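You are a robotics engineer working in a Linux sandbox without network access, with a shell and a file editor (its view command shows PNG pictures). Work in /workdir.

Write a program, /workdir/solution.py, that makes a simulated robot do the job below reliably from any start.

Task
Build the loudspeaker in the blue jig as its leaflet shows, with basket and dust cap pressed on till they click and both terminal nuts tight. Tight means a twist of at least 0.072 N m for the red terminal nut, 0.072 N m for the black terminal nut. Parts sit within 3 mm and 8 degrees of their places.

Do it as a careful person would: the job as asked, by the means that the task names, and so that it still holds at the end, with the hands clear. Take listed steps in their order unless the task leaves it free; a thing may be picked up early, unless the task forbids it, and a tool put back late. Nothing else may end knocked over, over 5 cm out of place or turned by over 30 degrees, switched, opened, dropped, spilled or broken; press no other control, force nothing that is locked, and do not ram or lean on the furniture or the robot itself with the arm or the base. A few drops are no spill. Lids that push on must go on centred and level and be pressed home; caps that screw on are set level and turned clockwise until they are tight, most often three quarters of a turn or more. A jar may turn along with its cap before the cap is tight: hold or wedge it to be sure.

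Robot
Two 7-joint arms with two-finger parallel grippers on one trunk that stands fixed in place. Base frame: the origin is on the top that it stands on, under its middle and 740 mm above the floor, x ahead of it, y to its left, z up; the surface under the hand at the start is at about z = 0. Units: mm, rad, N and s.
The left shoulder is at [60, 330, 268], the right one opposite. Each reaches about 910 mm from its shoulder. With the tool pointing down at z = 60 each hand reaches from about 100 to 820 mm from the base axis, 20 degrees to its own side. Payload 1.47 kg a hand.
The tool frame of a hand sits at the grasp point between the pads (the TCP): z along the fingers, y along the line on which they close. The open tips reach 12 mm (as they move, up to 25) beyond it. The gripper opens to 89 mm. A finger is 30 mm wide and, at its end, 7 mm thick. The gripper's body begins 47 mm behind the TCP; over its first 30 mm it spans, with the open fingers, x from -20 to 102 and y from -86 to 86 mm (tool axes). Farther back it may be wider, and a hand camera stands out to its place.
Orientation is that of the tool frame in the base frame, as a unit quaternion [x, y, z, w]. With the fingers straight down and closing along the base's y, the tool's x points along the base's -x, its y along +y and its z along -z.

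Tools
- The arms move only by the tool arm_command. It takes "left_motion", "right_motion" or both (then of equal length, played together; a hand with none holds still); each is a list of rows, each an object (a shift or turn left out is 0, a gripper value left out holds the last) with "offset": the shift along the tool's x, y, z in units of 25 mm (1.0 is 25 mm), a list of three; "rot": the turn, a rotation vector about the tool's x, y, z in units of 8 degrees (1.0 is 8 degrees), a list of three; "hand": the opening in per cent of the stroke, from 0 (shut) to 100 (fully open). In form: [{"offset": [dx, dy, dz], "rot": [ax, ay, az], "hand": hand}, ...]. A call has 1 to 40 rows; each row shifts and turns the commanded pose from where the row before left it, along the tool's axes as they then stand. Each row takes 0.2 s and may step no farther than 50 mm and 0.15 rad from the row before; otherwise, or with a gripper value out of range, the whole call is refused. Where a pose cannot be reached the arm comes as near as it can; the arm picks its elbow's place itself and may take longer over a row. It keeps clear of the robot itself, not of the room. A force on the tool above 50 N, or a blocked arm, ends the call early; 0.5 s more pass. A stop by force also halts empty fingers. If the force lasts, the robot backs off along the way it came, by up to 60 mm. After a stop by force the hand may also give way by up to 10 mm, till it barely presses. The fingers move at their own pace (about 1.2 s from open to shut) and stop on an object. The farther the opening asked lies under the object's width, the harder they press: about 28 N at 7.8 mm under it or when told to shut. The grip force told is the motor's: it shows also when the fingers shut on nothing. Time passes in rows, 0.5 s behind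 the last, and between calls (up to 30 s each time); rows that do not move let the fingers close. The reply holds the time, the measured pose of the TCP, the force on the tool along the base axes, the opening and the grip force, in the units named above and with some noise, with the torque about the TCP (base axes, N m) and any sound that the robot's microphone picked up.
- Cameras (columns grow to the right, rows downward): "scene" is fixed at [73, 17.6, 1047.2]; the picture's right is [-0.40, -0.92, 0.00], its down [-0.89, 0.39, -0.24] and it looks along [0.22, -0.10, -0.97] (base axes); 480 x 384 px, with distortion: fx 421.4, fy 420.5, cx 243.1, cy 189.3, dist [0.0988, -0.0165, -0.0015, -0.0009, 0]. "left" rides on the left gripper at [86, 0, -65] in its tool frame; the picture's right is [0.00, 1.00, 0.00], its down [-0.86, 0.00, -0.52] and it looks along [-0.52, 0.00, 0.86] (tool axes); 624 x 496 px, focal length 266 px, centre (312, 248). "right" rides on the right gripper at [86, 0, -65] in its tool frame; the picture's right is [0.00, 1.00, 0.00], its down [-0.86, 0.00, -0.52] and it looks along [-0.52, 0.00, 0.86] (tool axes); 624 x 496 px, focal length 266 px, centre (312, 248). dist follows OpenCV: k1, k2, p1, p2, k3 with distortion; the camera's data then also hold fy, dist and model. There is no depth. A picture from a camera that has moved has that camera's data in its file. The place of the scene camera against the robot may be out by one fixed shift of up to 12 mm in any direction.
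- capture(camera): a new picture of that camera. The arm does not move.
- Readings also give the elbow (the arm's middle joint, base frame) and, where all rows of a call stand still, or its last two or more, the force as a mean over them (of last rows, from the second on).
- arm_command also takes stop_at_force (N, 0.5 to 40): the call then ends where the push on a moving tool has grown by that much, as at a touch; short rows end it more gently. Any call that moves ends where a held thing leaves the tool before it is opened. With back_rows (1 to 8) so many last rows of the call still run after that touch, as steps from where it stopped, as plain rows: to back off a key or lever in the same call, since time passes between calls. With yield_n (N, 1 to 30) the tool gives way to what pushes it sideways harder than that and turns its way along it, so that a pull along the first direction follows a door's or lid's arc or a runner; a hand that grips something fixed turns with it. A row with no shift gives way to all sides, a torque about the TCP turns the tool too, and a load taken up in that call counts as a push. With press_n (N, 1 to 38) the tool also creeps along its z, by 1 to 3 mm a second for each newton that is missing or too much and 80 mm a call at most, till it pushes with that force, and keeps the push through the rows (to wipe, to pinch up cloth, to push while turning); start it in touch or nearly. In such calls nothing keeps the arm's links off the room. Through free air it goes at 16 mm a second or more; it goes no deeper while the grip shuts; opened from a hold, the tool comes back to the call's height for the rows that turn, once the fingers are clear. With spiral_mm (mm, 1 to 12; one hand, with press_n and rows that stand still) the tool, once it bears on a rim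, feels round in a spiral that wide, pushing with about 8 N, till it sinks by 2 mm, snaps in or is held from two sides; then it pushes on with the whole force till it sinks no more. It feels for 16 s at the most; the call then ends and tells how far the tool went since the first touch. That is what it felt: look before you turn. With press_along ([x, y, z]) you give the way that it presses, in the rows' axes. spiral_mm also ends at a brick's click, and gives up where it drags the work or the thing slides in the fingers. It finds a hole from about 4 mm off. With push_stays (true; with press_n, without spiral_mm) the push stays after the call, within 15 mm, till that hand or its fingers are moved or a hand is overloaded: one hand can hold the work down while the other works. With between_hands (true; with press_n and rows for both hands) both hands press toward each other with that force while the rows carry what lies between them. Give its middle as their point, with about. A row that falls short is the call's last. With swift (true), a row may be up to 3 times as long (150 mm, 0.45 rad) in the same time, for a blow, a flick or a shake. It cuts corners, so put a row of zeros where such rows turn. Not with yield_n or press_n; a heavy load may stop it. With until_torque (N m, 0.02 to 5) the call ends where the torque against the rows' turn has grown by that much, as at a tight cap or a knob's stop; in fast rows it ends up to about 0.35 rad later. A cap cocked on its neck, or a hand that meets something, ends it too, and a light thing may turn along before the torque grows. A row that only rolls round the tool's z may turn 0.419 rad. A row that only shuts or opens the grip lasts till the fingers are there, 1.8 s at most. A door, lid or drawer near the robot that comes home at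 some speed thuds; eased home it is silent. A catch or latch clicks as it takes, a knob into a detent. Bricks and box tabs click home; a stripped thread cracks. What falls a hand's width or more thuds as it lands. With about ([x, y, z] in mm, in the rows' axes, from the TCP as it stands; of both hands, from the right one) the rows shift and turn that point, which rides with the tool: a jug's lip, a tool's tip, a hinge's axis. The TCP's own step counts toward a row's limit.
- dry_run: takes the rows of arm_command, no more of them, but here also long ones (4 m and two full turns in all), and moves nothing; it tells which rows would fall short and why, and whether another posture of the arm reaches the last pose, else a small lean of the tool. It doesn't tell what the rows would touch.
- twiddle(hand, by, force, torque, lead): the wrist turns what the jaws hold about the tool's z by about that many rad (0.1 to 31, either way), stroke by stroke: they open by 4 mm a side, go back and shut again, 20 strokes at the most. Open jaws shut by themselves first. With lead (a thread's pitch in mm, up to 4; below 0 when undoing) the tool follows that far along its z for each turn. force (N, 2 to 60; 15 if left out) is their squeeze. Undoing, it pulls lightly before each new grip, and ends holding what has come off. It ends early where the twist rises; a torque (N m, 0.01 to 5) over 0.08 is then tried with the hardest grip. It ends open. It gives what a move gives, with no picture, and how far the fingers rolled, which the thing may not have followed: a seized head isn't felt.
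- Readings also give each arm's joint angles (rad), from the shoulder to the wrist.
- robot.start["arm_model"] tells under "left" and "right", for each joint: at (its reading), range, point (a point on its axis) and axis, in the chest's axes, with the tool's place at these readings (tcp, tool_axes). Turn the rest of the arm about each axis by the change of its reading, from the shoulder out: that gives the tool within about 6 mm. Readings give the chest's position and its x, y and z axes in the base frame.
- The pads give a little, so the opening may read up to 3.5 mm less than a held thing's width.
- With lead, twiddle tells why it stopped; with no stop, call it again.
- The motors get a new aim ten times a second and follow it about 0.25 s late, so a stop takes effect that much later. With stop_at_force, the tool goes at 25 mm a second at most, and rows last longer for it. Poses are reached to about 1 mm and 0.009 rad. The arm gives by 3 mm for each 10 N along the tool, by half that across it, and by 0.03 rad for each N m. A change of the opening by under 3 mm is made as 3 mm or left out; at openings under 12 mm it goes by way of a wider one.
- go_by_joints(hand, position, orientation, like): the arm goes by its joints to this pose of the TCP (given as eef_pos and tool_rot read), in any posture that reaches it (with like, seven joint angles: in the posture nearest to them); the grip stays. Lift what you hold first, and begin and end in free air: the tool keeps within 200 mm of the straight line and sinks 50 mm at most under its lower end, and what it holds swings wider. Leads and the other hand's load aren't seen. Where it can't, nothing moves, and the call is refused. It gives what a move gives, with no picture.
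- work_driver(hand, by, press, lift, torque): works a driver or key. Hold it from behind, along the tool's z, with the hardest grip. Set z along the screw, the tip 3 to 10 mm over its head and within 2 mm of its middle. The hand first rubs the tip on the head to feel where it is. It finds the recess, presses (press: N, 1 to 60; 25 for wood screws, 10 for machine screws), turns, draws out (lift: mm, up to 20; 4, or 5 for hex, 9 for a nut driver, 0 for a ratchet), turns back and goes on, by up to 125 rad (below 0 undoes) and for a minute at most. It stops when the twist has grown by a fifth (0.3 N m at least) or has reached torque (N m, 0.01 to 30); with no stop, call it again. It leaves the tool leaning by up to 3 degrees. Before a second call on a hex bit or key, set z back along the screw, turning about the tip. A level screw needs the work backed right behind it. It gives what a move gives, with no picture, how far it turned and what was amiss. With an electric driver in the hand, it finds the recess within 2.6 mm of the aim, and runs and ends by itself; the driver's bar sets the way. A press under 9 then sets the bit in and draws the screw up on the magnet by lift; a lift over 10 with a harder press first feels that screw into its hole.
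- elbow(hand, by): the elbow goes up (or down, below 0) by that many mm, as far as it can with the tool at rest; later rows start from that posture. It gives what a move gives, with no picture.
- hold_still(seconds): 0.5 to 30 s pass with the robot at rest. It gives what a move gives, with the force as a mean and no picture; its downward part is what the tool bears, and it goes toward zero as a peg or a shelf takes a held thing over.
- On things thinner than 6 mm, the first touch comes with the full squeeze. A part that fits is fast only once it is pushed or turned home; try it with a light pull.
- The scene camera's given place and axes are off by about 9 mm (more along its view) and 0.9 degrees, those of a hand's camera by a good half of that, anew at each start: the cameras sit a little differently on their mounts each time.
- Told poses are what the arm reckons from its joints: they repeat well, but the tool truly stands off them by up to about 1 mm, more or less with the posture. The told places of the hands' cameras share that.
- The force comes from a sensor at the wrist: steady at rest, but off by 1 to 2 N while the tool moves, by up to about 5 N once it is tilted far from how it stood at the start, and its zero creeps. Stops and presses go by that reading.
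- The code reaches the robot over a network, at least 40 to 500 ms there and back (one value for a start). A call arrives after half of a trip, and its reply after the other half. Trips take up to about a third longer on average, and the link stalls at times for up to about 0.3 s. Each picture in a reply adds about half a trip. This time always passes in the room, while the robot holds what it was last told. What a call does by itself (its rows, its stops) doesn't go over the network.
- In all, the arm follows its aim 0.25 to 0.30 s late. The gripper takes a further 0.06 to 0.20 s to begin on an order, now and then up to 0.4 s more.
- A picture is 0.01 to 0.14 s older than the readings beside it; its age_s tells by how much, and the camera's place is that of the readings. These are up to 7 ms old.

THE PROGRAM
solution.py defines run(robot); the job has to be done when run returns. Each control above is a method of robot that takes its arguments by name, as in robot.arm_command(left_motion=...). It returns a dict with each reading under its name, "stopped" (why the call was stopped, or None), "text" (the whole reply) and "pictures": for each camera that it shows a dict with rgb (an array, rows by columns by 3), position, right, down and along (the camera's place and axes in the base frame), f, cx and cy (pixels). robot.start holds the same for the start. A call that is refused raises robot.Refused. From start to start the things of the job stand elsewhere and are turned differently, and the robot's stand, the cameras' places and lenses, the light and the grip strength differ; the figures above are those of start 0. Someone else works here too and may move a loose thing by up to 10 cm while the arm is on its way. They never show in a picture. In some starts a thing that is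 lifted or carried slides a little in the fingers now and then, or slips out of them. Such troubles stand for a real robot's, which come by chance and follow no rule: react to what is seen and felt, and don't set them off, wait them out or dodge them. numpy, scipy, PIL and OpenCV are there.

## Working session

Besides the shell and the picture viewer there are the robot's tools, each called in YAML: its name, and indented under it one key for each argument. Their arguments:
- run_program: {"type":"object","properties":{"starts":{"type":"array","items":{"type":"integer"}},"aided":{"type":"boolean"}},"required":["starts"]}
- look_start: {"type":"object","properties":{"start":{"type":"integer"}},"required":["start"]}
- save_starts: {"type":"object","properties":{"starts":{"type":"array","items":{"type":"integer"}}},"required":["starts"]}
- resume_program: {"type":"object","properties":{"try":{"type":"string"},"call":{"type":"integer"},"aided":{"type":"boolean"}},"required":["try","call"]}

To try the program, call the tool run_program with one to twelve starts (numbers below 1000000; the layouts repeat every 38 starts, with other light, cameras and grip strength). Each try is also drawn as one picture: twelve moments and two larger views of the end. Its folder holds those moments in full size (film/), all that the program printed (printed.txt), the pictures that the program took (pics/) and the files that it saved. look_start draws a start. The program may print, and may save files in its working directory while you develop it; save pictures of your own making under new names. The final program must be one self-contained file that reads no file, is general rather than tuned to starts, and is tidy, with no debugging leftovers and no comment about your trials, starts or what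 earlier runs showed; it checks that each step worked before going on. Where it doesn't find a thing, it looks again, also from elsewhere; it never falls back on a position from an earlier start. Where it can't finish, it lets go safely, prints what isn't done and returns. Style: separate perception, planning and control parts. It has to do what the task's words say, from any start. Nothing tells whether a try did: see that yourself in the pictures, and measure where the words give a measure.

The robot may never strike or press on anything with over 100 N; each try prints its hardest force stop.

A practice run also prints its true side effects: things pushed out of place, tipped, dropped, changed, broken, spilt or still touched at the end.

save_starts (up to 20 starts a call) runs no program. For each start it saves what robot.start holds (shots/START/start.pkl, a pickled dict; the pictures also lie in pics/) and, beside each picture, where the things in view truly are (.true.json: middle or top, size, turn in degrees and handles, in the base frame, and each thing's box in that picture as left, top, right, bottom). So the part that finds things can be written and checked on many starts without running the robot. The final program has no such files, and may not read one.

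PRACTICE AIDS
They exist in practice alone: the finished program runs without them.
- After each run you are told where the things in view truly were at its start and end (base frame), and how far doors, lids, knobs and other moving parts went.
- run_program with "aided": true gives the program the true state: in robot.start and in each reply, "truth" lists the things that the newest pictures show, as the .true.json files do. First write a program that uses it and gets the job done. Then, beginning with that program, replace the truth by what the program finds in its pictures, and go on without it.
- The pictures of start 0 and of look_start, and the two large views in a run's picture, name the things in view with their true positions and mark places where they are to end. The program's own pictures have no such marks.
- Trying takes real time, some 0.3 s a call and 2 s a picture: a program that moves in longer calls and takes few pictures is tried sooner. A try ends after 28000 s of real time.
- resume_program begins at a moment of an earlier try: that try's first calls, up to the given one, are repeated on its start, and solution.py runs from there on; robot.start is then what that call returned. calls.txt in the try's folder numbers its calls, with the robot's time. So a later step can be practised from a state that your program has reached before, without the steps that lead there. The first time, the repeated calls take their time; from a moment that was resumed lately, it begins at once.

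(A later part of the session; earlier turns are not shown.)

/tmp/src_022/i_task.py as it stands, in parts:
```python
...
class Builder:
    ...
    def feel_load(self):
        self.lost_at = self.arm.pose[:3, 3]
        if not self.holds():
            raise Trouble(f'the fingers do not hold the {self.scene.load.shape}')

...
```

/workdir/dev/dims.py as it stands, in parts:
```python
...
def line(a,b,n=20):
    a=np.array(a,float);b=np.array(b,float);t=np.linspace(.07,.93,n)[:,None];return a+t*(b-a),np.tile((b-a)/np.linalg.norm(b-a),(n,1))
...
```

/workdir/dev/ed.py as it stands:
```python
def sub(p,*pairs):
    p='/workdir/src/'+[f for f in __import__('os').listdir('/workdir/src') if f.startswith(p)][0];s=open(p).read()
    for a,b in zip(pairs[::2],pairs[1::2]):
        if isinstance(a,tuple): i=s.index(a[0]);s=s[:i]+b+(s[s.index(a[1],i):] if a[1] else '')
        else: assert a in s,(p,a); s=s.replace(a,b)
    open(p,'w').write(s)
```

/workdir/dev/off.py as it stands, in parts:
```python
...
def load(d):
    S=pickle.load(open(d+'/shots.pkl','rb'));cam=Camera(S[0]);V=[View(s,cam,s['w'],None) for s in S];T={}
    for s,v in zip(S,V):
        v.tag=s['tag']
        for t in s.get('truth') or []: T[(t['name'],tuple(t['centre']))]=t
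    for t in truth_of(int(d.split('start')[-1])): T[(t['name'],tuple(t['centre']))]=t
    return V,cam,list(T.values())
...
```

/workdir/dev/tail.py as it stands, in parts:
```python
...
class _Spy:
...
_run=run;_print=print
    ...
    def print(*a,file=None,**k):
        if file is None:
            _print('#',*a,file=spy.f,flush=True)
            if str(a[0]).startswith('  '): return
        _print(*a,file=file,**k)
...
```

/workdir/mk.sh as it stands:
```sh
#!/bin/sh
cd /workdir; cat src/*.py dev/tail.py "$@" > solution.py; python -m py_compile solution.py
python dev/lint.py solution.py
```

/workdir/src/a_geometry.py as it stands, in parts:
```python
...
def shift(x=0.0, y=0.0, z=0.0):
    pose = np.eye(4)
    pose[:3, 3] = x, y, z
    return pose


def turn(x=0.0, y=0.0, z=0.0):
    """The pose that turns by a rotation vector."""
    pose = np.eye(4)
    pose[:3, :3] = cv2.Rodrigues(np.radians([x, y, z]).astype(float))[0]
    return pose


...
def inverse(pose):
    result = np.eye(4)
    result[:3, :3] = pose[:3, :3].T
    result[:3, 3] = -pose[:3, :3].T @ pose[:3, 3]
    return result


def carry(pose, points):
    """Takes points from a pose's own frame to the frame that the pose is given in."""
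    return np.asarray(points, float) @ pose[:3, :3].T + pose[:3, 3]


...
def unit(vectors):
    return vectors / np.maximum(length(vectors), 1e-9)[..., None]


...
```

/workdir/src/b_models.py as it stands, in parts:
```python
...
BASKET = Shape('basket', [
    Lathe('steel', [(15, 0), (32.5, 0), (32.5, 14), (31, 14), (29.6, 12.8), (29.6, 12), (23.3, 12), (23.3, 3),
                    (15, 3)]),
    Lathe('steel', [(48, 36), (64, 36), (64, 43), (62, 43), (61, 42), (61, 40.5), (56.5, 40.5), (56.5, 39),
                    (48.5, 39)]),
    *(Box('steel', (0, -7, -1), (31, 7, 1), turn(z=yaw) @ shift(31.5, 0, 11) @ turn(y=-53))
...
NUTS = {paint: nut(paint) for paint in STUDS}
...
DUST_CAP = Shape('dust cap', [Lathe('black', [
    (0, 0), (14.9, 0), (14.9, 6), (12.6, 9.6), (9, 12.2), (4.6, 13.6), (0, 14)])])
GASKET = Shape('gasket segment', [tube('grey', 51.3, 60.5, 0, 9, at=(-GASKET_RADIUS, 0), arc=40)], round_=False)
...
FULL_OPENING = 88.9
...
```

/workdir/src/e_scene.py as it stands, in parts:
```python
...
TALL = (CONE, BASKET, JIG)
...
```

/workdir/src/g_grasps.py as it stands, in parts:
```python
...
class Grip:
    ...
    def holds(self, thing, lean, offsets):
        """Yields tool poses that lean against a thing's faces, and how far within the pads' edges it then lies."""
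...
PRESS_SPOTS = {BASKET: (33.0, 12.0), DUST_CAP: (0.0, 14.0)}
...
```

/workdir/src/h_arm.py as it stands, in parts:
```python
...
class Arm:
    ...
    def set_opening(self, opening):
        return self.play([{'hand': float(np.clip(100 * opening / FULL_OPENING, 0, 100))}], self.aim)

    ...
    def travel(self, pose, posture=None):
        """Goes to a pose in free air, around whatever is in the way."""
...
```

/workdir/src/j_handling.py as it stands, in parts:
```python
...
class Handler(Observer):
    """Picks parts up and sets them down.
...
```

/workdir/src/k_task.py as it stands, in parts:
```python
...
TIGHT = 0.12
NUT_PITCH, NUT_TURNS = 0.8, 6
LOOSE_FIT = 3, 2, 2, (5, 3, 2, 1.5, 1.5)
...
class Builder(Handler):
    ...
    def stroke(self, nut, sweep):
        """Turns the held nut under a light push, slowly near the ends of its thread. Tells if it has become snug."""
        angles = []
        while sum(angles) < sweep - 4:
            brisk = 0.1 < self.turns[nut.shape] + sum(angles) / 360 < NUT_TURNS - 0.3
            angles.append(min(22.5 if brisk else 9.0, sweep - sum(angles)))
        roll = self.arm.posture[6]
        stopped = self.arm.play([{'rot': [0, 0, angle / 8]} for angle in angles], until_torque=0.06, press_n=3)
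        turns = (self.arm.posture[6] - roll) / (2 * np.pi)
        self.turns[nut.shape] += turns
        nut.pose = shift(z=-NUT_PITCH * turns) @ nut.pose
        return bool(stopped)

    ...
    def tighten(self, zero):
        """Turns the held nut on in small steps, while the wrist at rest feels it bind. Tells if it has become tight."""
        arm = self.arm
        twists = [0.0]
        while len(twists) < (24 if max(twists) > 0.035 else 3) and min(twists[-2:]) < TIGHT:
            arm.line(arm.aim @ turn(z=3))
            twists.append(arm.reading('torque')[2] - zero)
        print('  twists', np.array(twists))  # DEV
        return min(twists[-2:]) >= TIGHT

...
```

```bash
cd /workdir && cat src/g_grasps.py
```

```text
# ======================================================================================
# Planning: the steps of the leaflet, grasps and places
# ======================================================================================

ALL_ROUND = [turn(z=yaw) for yaw in range(0, 360, 15)]
EITHER_WAY = [turn(z=90), turn(z=-90)]
PITCHES = (-62, 42)
ROOM_MARGIN, TIGHT_MARGIN = 4.0, -0.5


@dataclass
class Grip:
    """How a part is held: across its width, along the y of one of some spots.

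    The fingertips stand at a height on it; if they have to, as high as `highest` or as low as `lowest`.
    A makeshift grip only serves to get the part out of a tight place.
    """
    width: float
    height: float
    highest: float
    lowest: float = 1.0
    spots: list = field(default_factory=lambda: ALL_ROUND)
    offset: float = 0.0
    makeshift: bool = False

    def holds(self, thing, lean, offsets):
        """Yields tool poses that lean against a thing's faces, and how far within the pads' edges it then lies."""
        ground = thing.lowest + 1
        for spot in self.spots:
            quarter = min((0, 90, 180, -90), key=lambda pitch: (thing.pose @ spot @ tool_pose(UP, 0, pitch))[2, 2])
            quarter = quarter if tilt_of(thing.pose @ spot) > 55 else 0
            level = min(self.highest, thing.shape.height / 2) if quarter else self.highest
            for pitch, offset in itertools.product({lean, -lean}, offsets):
                pad = spot @ tool_pose(level * UP, 0, quarter + pitch) @ shift(offset if pitch < 0 else -offset)
                corners = carry(pad, grid((-15, 15), (-self.width / 2 - 10, self.width / 2 + 10), [0]))
                down = -(thing.pose @ pad)[2, 2]
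                depths = [(carry(thing.pose, corners)[:, 2].min() - ground) / max(down, 0.1), 7]
                if not quarter:
                    depths.append((corners[:, 2].min() - (self.lowest if lean else self.height)) / -pad[2, 2])
                if min(depths) > -0.01 and down > 0.5:
                    within = min(*depths, 15 - abs(offset))
                    yield thing.pose @ pad @ shift(z=min(depths) - tip_reach(self.width)), within


GASKET_ENDS = [along_arc(32 * side) @ shift(-0.2, 8.2 * side) for side in (1, -1)]
GASKET_SPOTS = [spot @ way for spot in (shift(-1.1), *GASKET_ENDS) for way in EITHER_WAY]
GASKET_SHOULDERS = [along_arc(27.7 * side) @ shift(-0.65, 3 * side) @ way for side in (1, -1) for way in EITHER_WAY]
GASKET_SPANS = [shift(-9.5), flat(-9.5, 0, 0, 180)]
COIL_SPOTS = [spot @ shift(z=24) @ turn(x=180) for spot in ALL_ROUND]
RIM_SPOTS = [turn(z=side) @ shift(54.8) @ way for side in (90, -90, 0) for way in EITHER_WAY]

GRIPS = {
    POLE_PLATE: [Grip(18, 10, 16, 9.5)],
    COPPER_RING: [Grip(26, 1, 3.4)],
    MAGNET: [Grip(58, 2.5, 8.5)],
    TOP_PLATE: [Grip(54, 3.5, 5.6)],
    BASKET: [Grip(18.5, 30, 35, 30, RIM_SPOTS)],
    **{shape: [Grip(15, 1.5, 5.7, offset=5)] for shape in COLLARS.values()},
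    **{shape: [Grip(20.5, 6.5, 9.4)] for shape in NUTS.values()},
    SPIDER: [Grip(28, 3, 5.5, 3)],
    CONE: [Grip(22, 37, 40, 36), Grip(22, 12, 16, 3, COIL_SPOTS, makeshift=True)],
    DUST_CAP: [Grip(30, 2, 4)],
    GASKET: [Grip(10.5, 3.7, 6.4, spots=GASKET_SPOTS), Grip(10.5, 3.7, 6.4, spots=GASKET_SHOULDERS),
             Grip(77.8, 2, 6.4, spots=GASKET_SPANS, makeshift=True)],
}

# For the parts that click: the opening at which the fingertips bear on them, and the height at which they do.
PRESS_SPOTS = {BASKET: (33.0, 12.0), DUST_CAP: (0.0, 14.0)}


@dataclass(eq=False)
class Step:
    """A part goes to a seat in the frame of its base.

    Above the seat by `mouth`, it meets what guides it; above it by `proud`, it is let go or has to be driven home.
    """
    shape: Shape
    base: Shape
    seat: np.ndarray
    mouth: float
    proud: float = 0.0

    @property
    def rest(self):
        """How far above its seat the part stays when it is let go."""
        return 0.0 if self.shape in COLLARS.values() else self.proud

    @property
    def central(self):
        return not self.seat[:2, 3].any()


STEPS = [
    Step(POLE_PLATE, JIG, shift(z=6), 3),
    Step(COPPER_RING, POLE_PLATE, shift(z=8), 14),
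    Step(MAGNET, POLE_PLATE, shift(z=5), 9),
    Step(TOP_PLATE, MAGNET, shift(z=9), 3),
    Step(BASKET, TOP_PLATE, shift(z=8.2), 13, 1.4),
    *(Step(COLLARS[paint], BASKET, shift(*STUDS[paint], 38.7), 19, 9) for paint in ('black', 'red')),
    *(Step(NUTS[paint], BASKET, shift(*STUDS[paint], 46.7), 11, 4.4) for paint in ('red', 'black')),
    Step(SPIDER, BASKET, shift(z=12.2), 3),
    Step(CONE, BASKET, shift(z=-5), 24),
    Step(DUST_CAP, CONE, shift(z=37.3), 6, 1.0),
    *(Step(GASKET, BASKET, turn(z=side) @ shift(GASKET_RADIUS, 0, 40.2), 5) for side in (180, 90, 0, 270)),
]
BASKET_STEP = next(step for step in STEPS if step.shape is BASKET)


def seat_of(scene, step):
    base = next(thing for thing in scene.things() if thing.shape is step.base)
    yaw = heading(base.place - carry(scene.jig.pose, (-77, 0, 0))) if base.shape.round else yaw_of(base.pose)
    if step.shape is GASKET:
        yaw += wrap(yaw_of(scene.jig.pose) - yaw) / 2
    return flat(*base.place, yaw) @ step.seat


def open_seats(scene, shape):
    """The poses in which a part would rest if it fell into its place now. A gasket segment may also lie askew there."""
    steps = itertools.takewhile(lambda step: step.shape is shape, [step for step in STEPS if step not in scene.built])
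    seats = [shift(z=step.rest) @ seat_of(scene, step) for step in steps]
    askew = grid((0, 8, 16, 25), range(-36, 37, 12)) if shape is GASKET and seats else []
    return seats + [seats[0] @ flat(-inward, 0, 3, twist) for inward, twist in askew]


def sits(thing, seat):
    """Whether a thing is on a seat. The basket may take the parts under it along, as far as their play allows."""
    play = 3.8 if thing.shape is BASKET else 2.3
    twist = 0 if thing.shape.round else abs(wrap(yaw_of(thing.pose) - yaw_of(seat)))
    return (apart(shift(*thing.middle), seat) < play and twist < 4 and tilt_of(thing.pose) < 7
            and -2.5 < thing.place[2] - seat[2, 3] < 1.5 and thing.highest - thing.shape.height - seat[2, 3] < 2.4)


@dataclass
class Approach:
    """A path that leads straight in, from a pose in free air to the pose where the fingers do their work."""
    path: tuple
    posture: np.ndarray
    opening: float
    merit: float
    width: float = 0.0
    lean: float = 0.0
    square: bool = False
    easy: bool = False

    @property
    def hover(self):
        return self.path[0]

    @property
    def pose(self):
        return self.path[1]


def hover_over(pose, hand, along, least):
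    """The pose from which the hand comes straight in along some line, clear of whatever lies on the table."""
    return shift(*along * max(least, (SAFE_HEIGHT - hand.lowest(pose)) / max(along[2], 0.8))) @ pose


def along_path(path):
    """Poses of the tool on its way in; and, if the path goes on, along it and on the way out."""
    ends = [(path[1], path[0]), (path[-2], path[-1])][:len(path) - 1]
    shares = 0, 0.12, 0.25, 0.4, 0.55, 0.7, 0.85
    return [shift(*share * (hover - pose)[:3, 3]) @ pose for pose, hover in ends for share in shares] + list(path[2:])


def approaches(planner, paths, openings, start, ignored=(), least=2.0, merits=itertools.repeat(0), tight=False):
    """Those of some paths that are clear at one of some openings, the best first.

    The hand keeps at least `least` from the things on the table, and a margin from the room unless the place is tight.
    """
    found, hands = [], [Hand(opening) for opening in openings]
    for path, postures, reached, merit in zip(paths, *planner.postures(paths, tight), merits) if paths else ():
        for hand in hands if reached else ():
            room = planner.room_clearance(postures, hand).min() - (TIGHT_MARGIN if tight else ROOM_MARGIN)
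            gap = min(room, planner.thing_clearance(along_path(path), hand, ignored) - least) if room > 0 else room
            if gap > 0:
                merit += (4 * np.log(min(gap, 18) + 1) + hand.opening / 2 - 4 * planner.chain.cramped(postures).any()
                          - length((postures[0] - start) * JOINT_COSTS) - 20 * reaches_back(postures[0]))
                found.append(Approach(path, postures[0], hand.opening, merit))
                break
    return sorted(found, key=lambda approach: -approach.merit)


def pitch_for(hold):
    """The pitch of the hand at which a part that sits so in the fingers is upright."""
    return heading(-hold[[2, 0], 2])


def leans_for(thing):
    """How the hand may lean against a thing, in order: the angle, offsets along the pads, and if room may be short.

    A thing that has to be turned upright is taken with a lean, and set down with the hand leaning the other way.
    A small one is held toward the pads' upper edge for that, so that it meets the table before the fingers do.
    """
    tilt = tilt_of(thing.pose) if thing.lowest < 4 else 0
    tiers = [(0, [GRIPS[thing.shape][0].offset]), (0, (9, -9))]
    tiers += [(lean, (12, 8, 2, -5)) for lean in (8, 16, 25, 34, 42, 50)]
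    if tilt > 130:
        tiers.reverse()
    if tilt > 55 and thing.shape in (*NUTS.values(), DUST_CAP):
        tiers[:0] = [(29, [-2]), (16, [-2])] if tilt > 130 else [(16, [-9])]
    tight = [(lean, (14, 11, 6, 0, -6, -11), True) for lean in (12, 20, 29, 38, 46, 56)]
    return [(*tier, False) for tier in tiers] + tight


def grasps(planner, thing, start, ignored=()):
    """Yields the ways to take a thing: square to it, then leaning more and more, and last those with little room."""
    tilt, on_table = tilt_of(thing.pose), thing.lowest < 4
    for (lean, offsets, tight), grip in itertools.product(leans_for(thing), GRIPS[thing.shape]):
        hand, paths, merits = Hand(grip.width), [], []
        for pose, within in [hold for hold in grip.holds(thing, lean, offsets) if not hand.cuts(hold[0], thing)]:
            hold = inverse(pose) @ thing.pose
            paths.append((hover_over(pose, hand, -pose[:3, 2], 40), pose))
            merits.append(2 * min(within, 4) - max(hold[0, 3], -3 * hold[0, 3]) / 6
                          - abs(pitch_for(hold) - np.clip(pitch_for(hold), *PITCHES)) / 3)
        openings = min(grip.width + 13, FULL_OPENING), grip.width + (5 if tight else 7)
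        for grasp in approaches(planner, paths, openings, start, [thing, *ignored], 2.0 * on_table, merits, tight):
            grasp.width, grasp.lean, grasp.square = grip.width, lean, not (grip.makeshift or lean or tilt > 55)
            grasp.easy = not grip.makeshift and lean < 30 and not tight and not reaches_back(grasp.posture)
            if Hand(grasp.opening).cuts(grasp.pose, thing):
                grasp.opening = openings[-1]
            yield grasp


def blockers(planner, ways, movable):
    """The fewest of some movable things that have to go before one of some ways is clear."""
    def in_the_way(way):
        tools, hand, things = along_path(way.path), Hand(way.opening), planner.scene.things()
        return [other for other in movable if planner.thing_clearance(tools, hand, set(things) - {other}) < 2.5]

    return min(map(in_the_way, itertools.islice(ways, 12)), key=len, default=[])


def pulls(scene, thing):
    """Shifts that take a thing out of a tight place, the best first."""
    skin = thing.skin()[::9]
    taken = cKDTree(np.vstack([other.skin() for other in scene.things() if other is not thing]))

    def freedom(pull):
        swept = skin + np.linspace(pull / 5, pull, 9)[:, None]
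        gaps = [block.distance(skin + pull + height * UP).min() for block in scene.furniture() for height in (0, 70)]
        gaps += [RIGHT_COLUMN.distance(skin + pull).mean() - 80, length(thing.place + pull - scene.jig.place) - 40,
                 2 * ((skin + pull)[:, 0].min() - scene.TABLE_BACK) - 80]
        barred = min(block.distance(swept).min() for block in [*scene.furniture(), RIGHT_FOOT]) < -2
        return min(*gaps, 70) - length(pull) / 8 - 35 * (taken.query(swept)[0].min() < 4) - 200 * barred

    shifts = [reach * toward(side) for reach, side in [(0, 0.0), *grid((30, 55, 85, 125), range(0, 360, 20))]]
    return list(itertools.takewhile(np.any, sorted(shifts, key=freedom, reverse=True)))


def on_edge(side, lean, spin):
    """A pose of the shut hand that leans to some side, with the lowest edge of its fingertips on the origin."""
    pose = turn(z=side) @ turn(y=lean) @ tool_pose((0, 0, 0), spin)
    tips = carry(pose, grid((-15, 15), (-7, 7), [tip_reach(0)]))
    return shift(*-tips[np.argsort(tips[:, 2])[:2]].mean(0)) @ pose


def perches(thing):
    """Yields poses that put the ends of the pads on top of a thing, each with how well it will lead it."""
    top = thing.skin()[thing.skin()[:, 2] > thing.highest - 0.6]
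    along = [(thing.pose @ along_arc(angle))[:3, 3] for angle in (0, 18, -18, 32, -32)]
    for side, lean, spin in grid(range(0, 360, 10), range(12, 63, 10), (0, 180)):
        across = [thing.middle + reach * toward(side) for reach in (-3, 3)]
        for rank, spot in enumerate(along if thing.shape is GASKET else across):
            point = top[length((top - spot)[:, :2]).argmin()]
            yield shift(*point) @ on_edge(side, lean, spin), -rank - abs(lean - 35) / 8


def hooks(thing, pull):
    """Yields poses that put the fingertips just behind a thing, each with how well it will lead it."""
    skin, fingers, ahead = thing.skin()[::3], finger_boxes(0)[:4], unit(pull)
    middle = np.r_[skin.mean(0)[:2], max(thing.highest - 3.5, thing.lowest + 4.5)]
    skews, side = ((0, 15, -15, 180), 12) if thing.shape.round else (range(-90, 91, 30), 25)
    backs = np.arange(0, thing.shape.radius + 20)[:, None] * ahead
    for lean, skew, spin, aside in grid((20, 34, 47), skews, range(0, 360, 90), (0, side, -side)):
        pose = shift(*middle + aside * np.cross(UP, ahead)) @ on_edge(heading(pull) + skew, lean, spin)
        gaps = np.min([box.distance(carry(inverse(pose), skin + backs[:, None])) for box in fingers], 0)
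        if gaps.min() < 0 < gaps[-1].min() - 2:
            clear = np.flatnonzero(gaps.min(1) < 2)[-1] + 1
            glancing = thing.shape.round * abs(wrap(heading(middle - skin[gaps[clear].argmin()]) - heading(pull)))
            yield shift(*-backs[clear]) @ pose, -abs(skew) / 20 - abs(aside) / 8 - lean / 8 - glancing / 3


def drags(planner, thing, start, ignored=()):
    """Yields the ways to draw a low thing out of a tight place: with the fingertips on its top, or else behind it."""
    def ways(contacts, *shifts):
        ends = [(hover_over(pose, hand, -pose[:3, 2], 40), pose) for pose, _ in contacts]
        paths = [(hover, pose, *(shift(*part) @ pose for part in shifts),
                  *(shift(*last) @ hover for last in shifts[-1:])) for hover, pose in ends]
        return approaches(planner, paths, [0], start, [thing, *ignored], 1.0, [merit for _, merit in contacts], True)

    hand, shifts = Hand(0), [] if thing.shape in TALL else pulls(planner.scene, thing)
    on_top = [(way.pose, way.merit) for way in ways(list(perches(thing)) if shifts else [])[:60]]
    for behind, pull in itertools.product((False, True), shifts):
        yield from ways(list(hooks(thing, pull)) if behind else on_top, *np.linspace(pull / 4, pull, 4))


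def placings(planner, load, seats, start, least=0.3):
    """The ways to bring a held part to one of some seats."""
    hand, poses = Hand(load.width, load), [seat @ inverse(load.pose) for seat in seats]
    paths = [(hover_over(pose, hand, UP, 35), pose) for pose in poses]
    return approaches(planner, paths, (load.width + 7, load.width + 4), start, least=least)


def settings_down(planner, load, spots, start):
    """Yields the ways to set a held part down on one of some spots, as nearly upright as the hand can turn it."""
    needed, stances = pitch_for(load.pose), [np.eye(4)]
    for pitch in np.sign(needed) * np.arange(min(abs(needed) - 5, 62), 25, -10):
        tool = tool_pose((0, 0, 0), 0, pitch)
        tool[:3, 3] = np.r_[-carry(tool, load.middle)[:2], 0.5 - Hand(load.width, load).lowest(tool)]
        stances.append(tool @ load.pose)
    for stance, spot in itertools.product(stances[int(abs(needed) > 62):], spots):
        yield from placings(planner, load, [shift(*spot) @ spin @ stance for spin in ALL_ROUND], start, 4)


def reaches_down(planner, tips, yaws, opening, start, ignored=(), least=2.0):
    """The ways to bring the empty hand's fingertips straight down to a point, at one of some yaws."""
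    hand, poses = Hand(opening), [tool_pose(tips + tip_reach(opening) * UP, yaw) for yaw in yaws]
    paths = [(hover_over(pose, hand, UP, 20), pose) for pose in poses]
    return approaches(planner, paths, [opening], start, ignored, least)


def free_spots(scene, shape, near, shunned=()):
    """Places on the table where a part may lie within easy reach and away from some others, the best first."""
    low, high = scene.area()
    spots = grid(np.arange(low[0] + 80, high[0], 12), np.arange(low[1] + 90, high[1] - 40 - shape.radius, 12), [3])
    reach = length(spots[:, :2] - RIGHT_COLUMN.at)
    spots = spots[(reach > 265) & (reach < 620)]
    taken = cKDTree(np.vstack([thing.skin()[::5, :2] for thing in scene.things()]))
    gaps = [taken.query(spots[:, :2])[0], length(spots - scene.jig.place) - 85]
    gaps += [block.distance(spots) - 25 for block in scene.furniture()]
    shunned = [*shunned, *(thing.middle for thing in scene.loose if thing.shape in TALL)]
    gaps += [length((spots - place)[:, :2]) - 90 for place in shunned]
    gaps = np.min(gaps, 0) - shape.radius
    merits = np.minimum(gaps, 40 if shape in TALL else 25) - length(spots - near) / 40
    chosen = []
    for spot in spots[np.argsort(-merits)][gaps[np.argsort(-merits)] > 3]:
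        if all(length(spot - other) > 40 for other in chosen):
            chosen.append(spot)
            yield spot * [1, 1, 0]
```

```bash
cd /workdir && ls dev; for r in 068_start277 068_start283 067_start285; do ./tl $r 'do not hold the pole' 7 1 1 200; echo; done
```

```text
arc.py
ba.py
cal.pkl
cal0.pkl
cal0r.pkl
dims.py
e1.py
e2.py
e3.py
e4.py
e5.py
e6.py
e7.py
ed.py
fake.py
jigs.pkl
lint.py
meas.py
near.py
neard.py
null.py
off.py
selfd.py
selffit.py
selffit2.py
selffit3.py
selfx.npy
t1.py
t2.py
t3.py
t4.py
t5.py
t6.py
t7.py
t8.py
tail.py
tight.py
truth.py
x1.py
x2.py
x3.py
x4.py
x5.py
x6.py
x7.py
x_turn.py
xlib.py
69 go_by_joints {,'position': [482.42,-99.98,113.19]} -> 123.9 [482.5,-100.5,113.4] [-0.7,0.4,0.5] [-0.07,-0.11,-0.01] 30.8 0.1  []
70 ac {(1,{})} -> 124.8 [482.0,-100.3,113.2] [-0.3,0.2,-0.2] [-0.04,-0.05,-0.01] 30.8 0.1  []
71 capture 18
#   locate pole plate [-0.   0.4  0.2  0.   0.   0. ] [ 482.8 -100.6    0.4] 0.92
72 ac {(3,{'offset': [-0.004,-0.0,1.036]}),'stop_at_force': 5.0} -> 128.9 [482.8,-99.6,36.3] [-0.4,0.4,0.1] [-0.06,-0.06,-0.01] 30.8 0.0  []
73 ac {(1,{'hand': 0.0})} -> 130.4 [482.7,-99.7,36.2] [-0.4,0.4,-0.1] [-0.06,-0.07,-0.01] 0.0 22.5  []
#   down pole plate lean 0 18 0.0 True [ 0.3 -0.1  0.6  0.  -0.  -0. ]
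# Trouble: the fingers do not hold the pole plate.
74 ac {(6,{'offset': [0.004,0.0,-0.516]})} -> 132.3 [482.1,-100.7,112.8] [-0.5,0.4,-0.1] [-0.07,-0.07,-0.01] 0.0 22.8  []

70 go_by_joints {,'position': [145.09,-30.43,112.79]} -> 122.5 [145.2,-30.5,113.2] [0.0,-0.2,-0.4] [0.03,0.0,0.0] 31.2 0.0  []
71 ac {(1,{})} -> 123.3 [145.2,-30.4,113.3] [0.0,-0.2,-0.3] [0.03,0.01,0.0] 31.2 0.1  []
72 capture 18
#   locate pole plate [ 0.1  0.1 -0.4  0.   0.   0. ] [144.9 -29.7  -0.2] 0.95
73 ac {(3,{'offset': [-0.004,0.0,1.032]}),'stop_at_force': 5.0} -> 127.3 [145.4,-30.6,35.5] [-0.1,-0.3,-0.1] [0.05,0.0,0.0] 31.2 0.1  []
74 ac {(1,{'hand': 0.0})} -> 128.8 [145.3,-30.5,35.6] [-0.1,-0.4,-0.1] [0.06,0.0,-0.01] 0.0 20.8  []
#   down pole plate lean 0 18 0.0 True [-0.  -0.2  0.3 -0.1  0.1  0.1]
# Trouble: the fingers do not hold the pole plate.
75 ac {(6,{'offset': [0.0,-0.0,-0.52]})} -> 130.6 [145.1,-30.4,114.2] [0.1,-0.2,0.2] [0.03,0.02,-0.01] 0.0 21.7  []

69 go_by_joints {,'position': [476.26,-372.88,112.93]} -> 134.3 [476.4,-373.2,113.0] [0.0,0.1,0.4] [-0.02,0.01,0.0] 30.4 0.0  []
70 ac {(1,{})} -> 135.3 [476.5,-373.3,113.1] [-0.1,0.0,0.3] [-0.01,0.0,0.0] 30.4 0.1  []
71 capture 18
#   locate pole plate [ 0.2  0.1 -0.1  0.   0.   0. ] [ 475.4 -373.4   -0. ] 0.93
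72 ac {(3,{'offset': [0.0,0.0,1.04]}),'stop_at_force': 5.0} -> 139.4 [476.5,-372.4,34.5] [-0.3,0.3,0.3] [-0.05,-0.03,-0.01] 30.4 0.2  []
73 ac {(1,{'hand': 0.0})} -> 140.8 [476.5,-372.4,34.6] [-0.5,0.2,0.3] [-0.03,-0.06,-0.01] 0.0 22.6  []
#   down pole plate lean 0 18 0.0 True [ 0.2  0.5 -0.2 -0.1 -0.  -0.1]
# Trouble: the fingers do not hold the pole plate.
74 ac {(6,{'offset': [-0.0,-0.0,-0.52]})} -> 142.7 [475.7,-372.9,112.7] [-0.4,-0.2,-0.1] [0.04,-0.05,0.0] 0.0 22.5  []
```

```bash
cd /workdir && wc -l dev/x[2-7].py; head -c 1500 dev/x7.py; echo; echo ----; head -c 1200 dev/x6.py; echo; sed -n 1,200p dev/off.py | grep -n -e '^def ' -e '^class ' 
```

```text
  10 dev/x2.py
  25 dev/x3.py
  11 dev/x4.py
  29 dev/x5.py
  27 dev/x6.py
  10 dev/x7.py
 112 total


def experiment(robot):
    def show(r): print(r['t'],r['right_eef_pos'],r['right_contact_force'],r['right_torque'],r['right_width'],r.get('heard'),r['stopped'])
    home=np.array(robot.start['right_eef_pos'])
    for i in range(160):
        s=(1,-1)[i%2];n=30 if i else 29
        r=robot.arm_command(right_motion=[{'rot': [0, 0, s*270 / n / 8], 'offset': [0, 0, s*1.0 / n / 25]}] * n,until_torque=0.2)
        if i%40<2 or r['stopped'] or r.get('heard'): print(i,end=' ');show(r)
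        if r.get('heard') or r['right_width']<18: break

----


def experiment(robot):
    b=Builder(robot);b.park_left_arm();b.explore();b.feel_table();arm=b.arm;pl=b.planner;sc=b.scene
    arm.set_opening(0);hand=Hand(0)
    G=[t for t in sc.loose if t.shape is GASKET]
    jobs=[(t,s) for sh,ss in ((NUTS['red'],(90,0)),(NUTS['black'],(45,)),(COLLARS['black'],(90,)),(DUST_CAP,(90,)),(COPPER_RING,(90,)),(MAGNET,(90,)),(SPIDER,(90,))) for t in sc.loose if t.shape is sh for s in ss]+[(G[0],90),(G[1],45),(G[2],0)]
    for t,spin in jobs:
      try:
        v=b.look_at(t);b.locate(t,v+b.look_at(t,[x.eye for x in v]))
        sk=t.skin();top=sk[sk[:,2]>t.highest-.6];paths=[]
        for az in range(0,360,30):
          for sp in (spin,-spin):
            p=turn(z=az)@turn(y=35)@tool_pose((0,0,0),sp)
            tips=carry(p,grid((-15,15),(-7,7),[tip_reach(0)]));edge=tips[tips[:,2]<tips[:,2].min()+.5].mean(0)
            c=top[length((top-t.middle+3*toward(float(az)))[:,:2]).argmin()]
            p=shift(*c-edge)@p;h=hover_over(p,hand,-p[:3,2],40);pull=40*toward(float(az))
            if min([cKDTree(o.skin()[:,:2]).query((sk+pull)[::5,:2])[0].min() for o in sc.things() if o is not t])>10: paths.append((h,p,shift(*pull)@p,shift(*pull)@h))
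        w
4:def draw(view,thing,others=(),size=300,pad=10,label=''):
11:def tile(ims,n,name='/workdir/v/a.jpg'):
17:def true_thing(t):
22:def truth_of(k):
27:def load(d):
35:def loadc(d):
39:class Rec:
57:def layout(k):
64:def NOTE(*a): pass
66:def layout(k):
```

```bash
cd /workdir && cat > /tmp/ed6.py <<'EOF'
exec(open('/workdir/dev/ed.py').read())
sub('k_', """        \"\"\"Turns the held nut on in small steps, while the wrist at rest feels it bind. Tells if it has become tight.\"\"\"
""", """        \"\"\"Turns the held nut on in small steps under a light push, while it binds. Tells if it has become tight.\"\"\"
""")
sub('k_', """            arm.line(arm.aim @ turn(z=3))
""", """            arm.play([{'rot': [0, 0, 3 / 8]}], press_n=NUT_PUSH)
""")
sub('k_', """until_torque=0.06, press_n=3)""", """until_torque=0.06, press_n=NUT_PUSH)""")
sub('k_', """NUT_PITCH, NUT_TURNS = 0.8, 6""", """NUT_PITCH, NUT_TURNS, NUT_PUSH = 0.8, 6, 3.0""")
sub('k_', """        stopped = self.arm.play([{'rot': [0, 0, angle / 8]} for angle in angles], until_torque""", """        rows = [{'rot': [0, 0, angle / 8]} for angle in angles]
        stopped = self.arm.play(rows, until_torque""")
sub('g_', """    \"\"\"Whether a thing is on a seat. The basket may take the parts under it along, as far as their play allows.\"\"\"
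    play = 3.8 if thing.shape is BASKET else 2.3""", """    \"\"\"Whether a thing is on a seat. A part that is pressed on may take those under it along, as they have play.\"\"\"
    play = 3.8 if thing.shape in PRESS_SPOTS else 2.3""")
EOF
python /tmp/ed6.py && cat > dev/x_drop.py <<'EOF'
_take = Handler.take
_dropped = []
def _take_and_drop(self, thing, suits=None, waiting=()):
    suited = _take(self, thing, suits, waiting)
    arm, sc = self.arm, self.scene; shape = sc.load.shape; rng = _RNG[0]
    small = shape in (*NUTS.values(), DUST_CAP)
    if _dropped.count(shape) < 1 + (shape is GASKET) and len(_dropped) < 7 and rng.random() < (0.55 if small else 0.12 if shape in TALL else 0.25):
        _dropped.append(shape)
        f = rng.random() * (rng.random() < 0.6)
        pose = shift(*(f * (sc.jig.place - arm.aim[:3, 3]))[:2], 10 + 40 * f) @ arm.aim
        pitch = rng.choice([0, 0, -30, 25, -45]) if shape.radius < 30 else 0
        with contextlib.suppress(Trouble):
            arm.travel(shift(z=abs(pitch) / 2) @ pose @ turn(y=pitch))
        if self.holds():
            d = carry(inverse(arm.aim), arm.aim[:3, 3] + rng.random() * 14 * unit((sc.jig.place - arm.aim[:3, 3]) * [1, 1, 0])) / 25
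            arm.play([{'offset': d.tolist(), 'hand': min(100, 100 * (arm.opening + 9) / FULL_OPENING)}, {'offset': d.tolist()}, {'offset': d.tolist()}])
            arm.set_opening(0)
            print('DROP', shape, arm.pose[:3, 3].round(), pitch)
        self.feel_load()
    return suited
Handler.take = _take_and_drop
_RNG = []
def experiment(robot):
    _RNG.append(np.random.default_rng(int(robot.start['pictures']['right']['rgb'].sum())))
    _run(robot)
EOF
./mk.sh dev/x_drop.py
```

```text
(no output)
```

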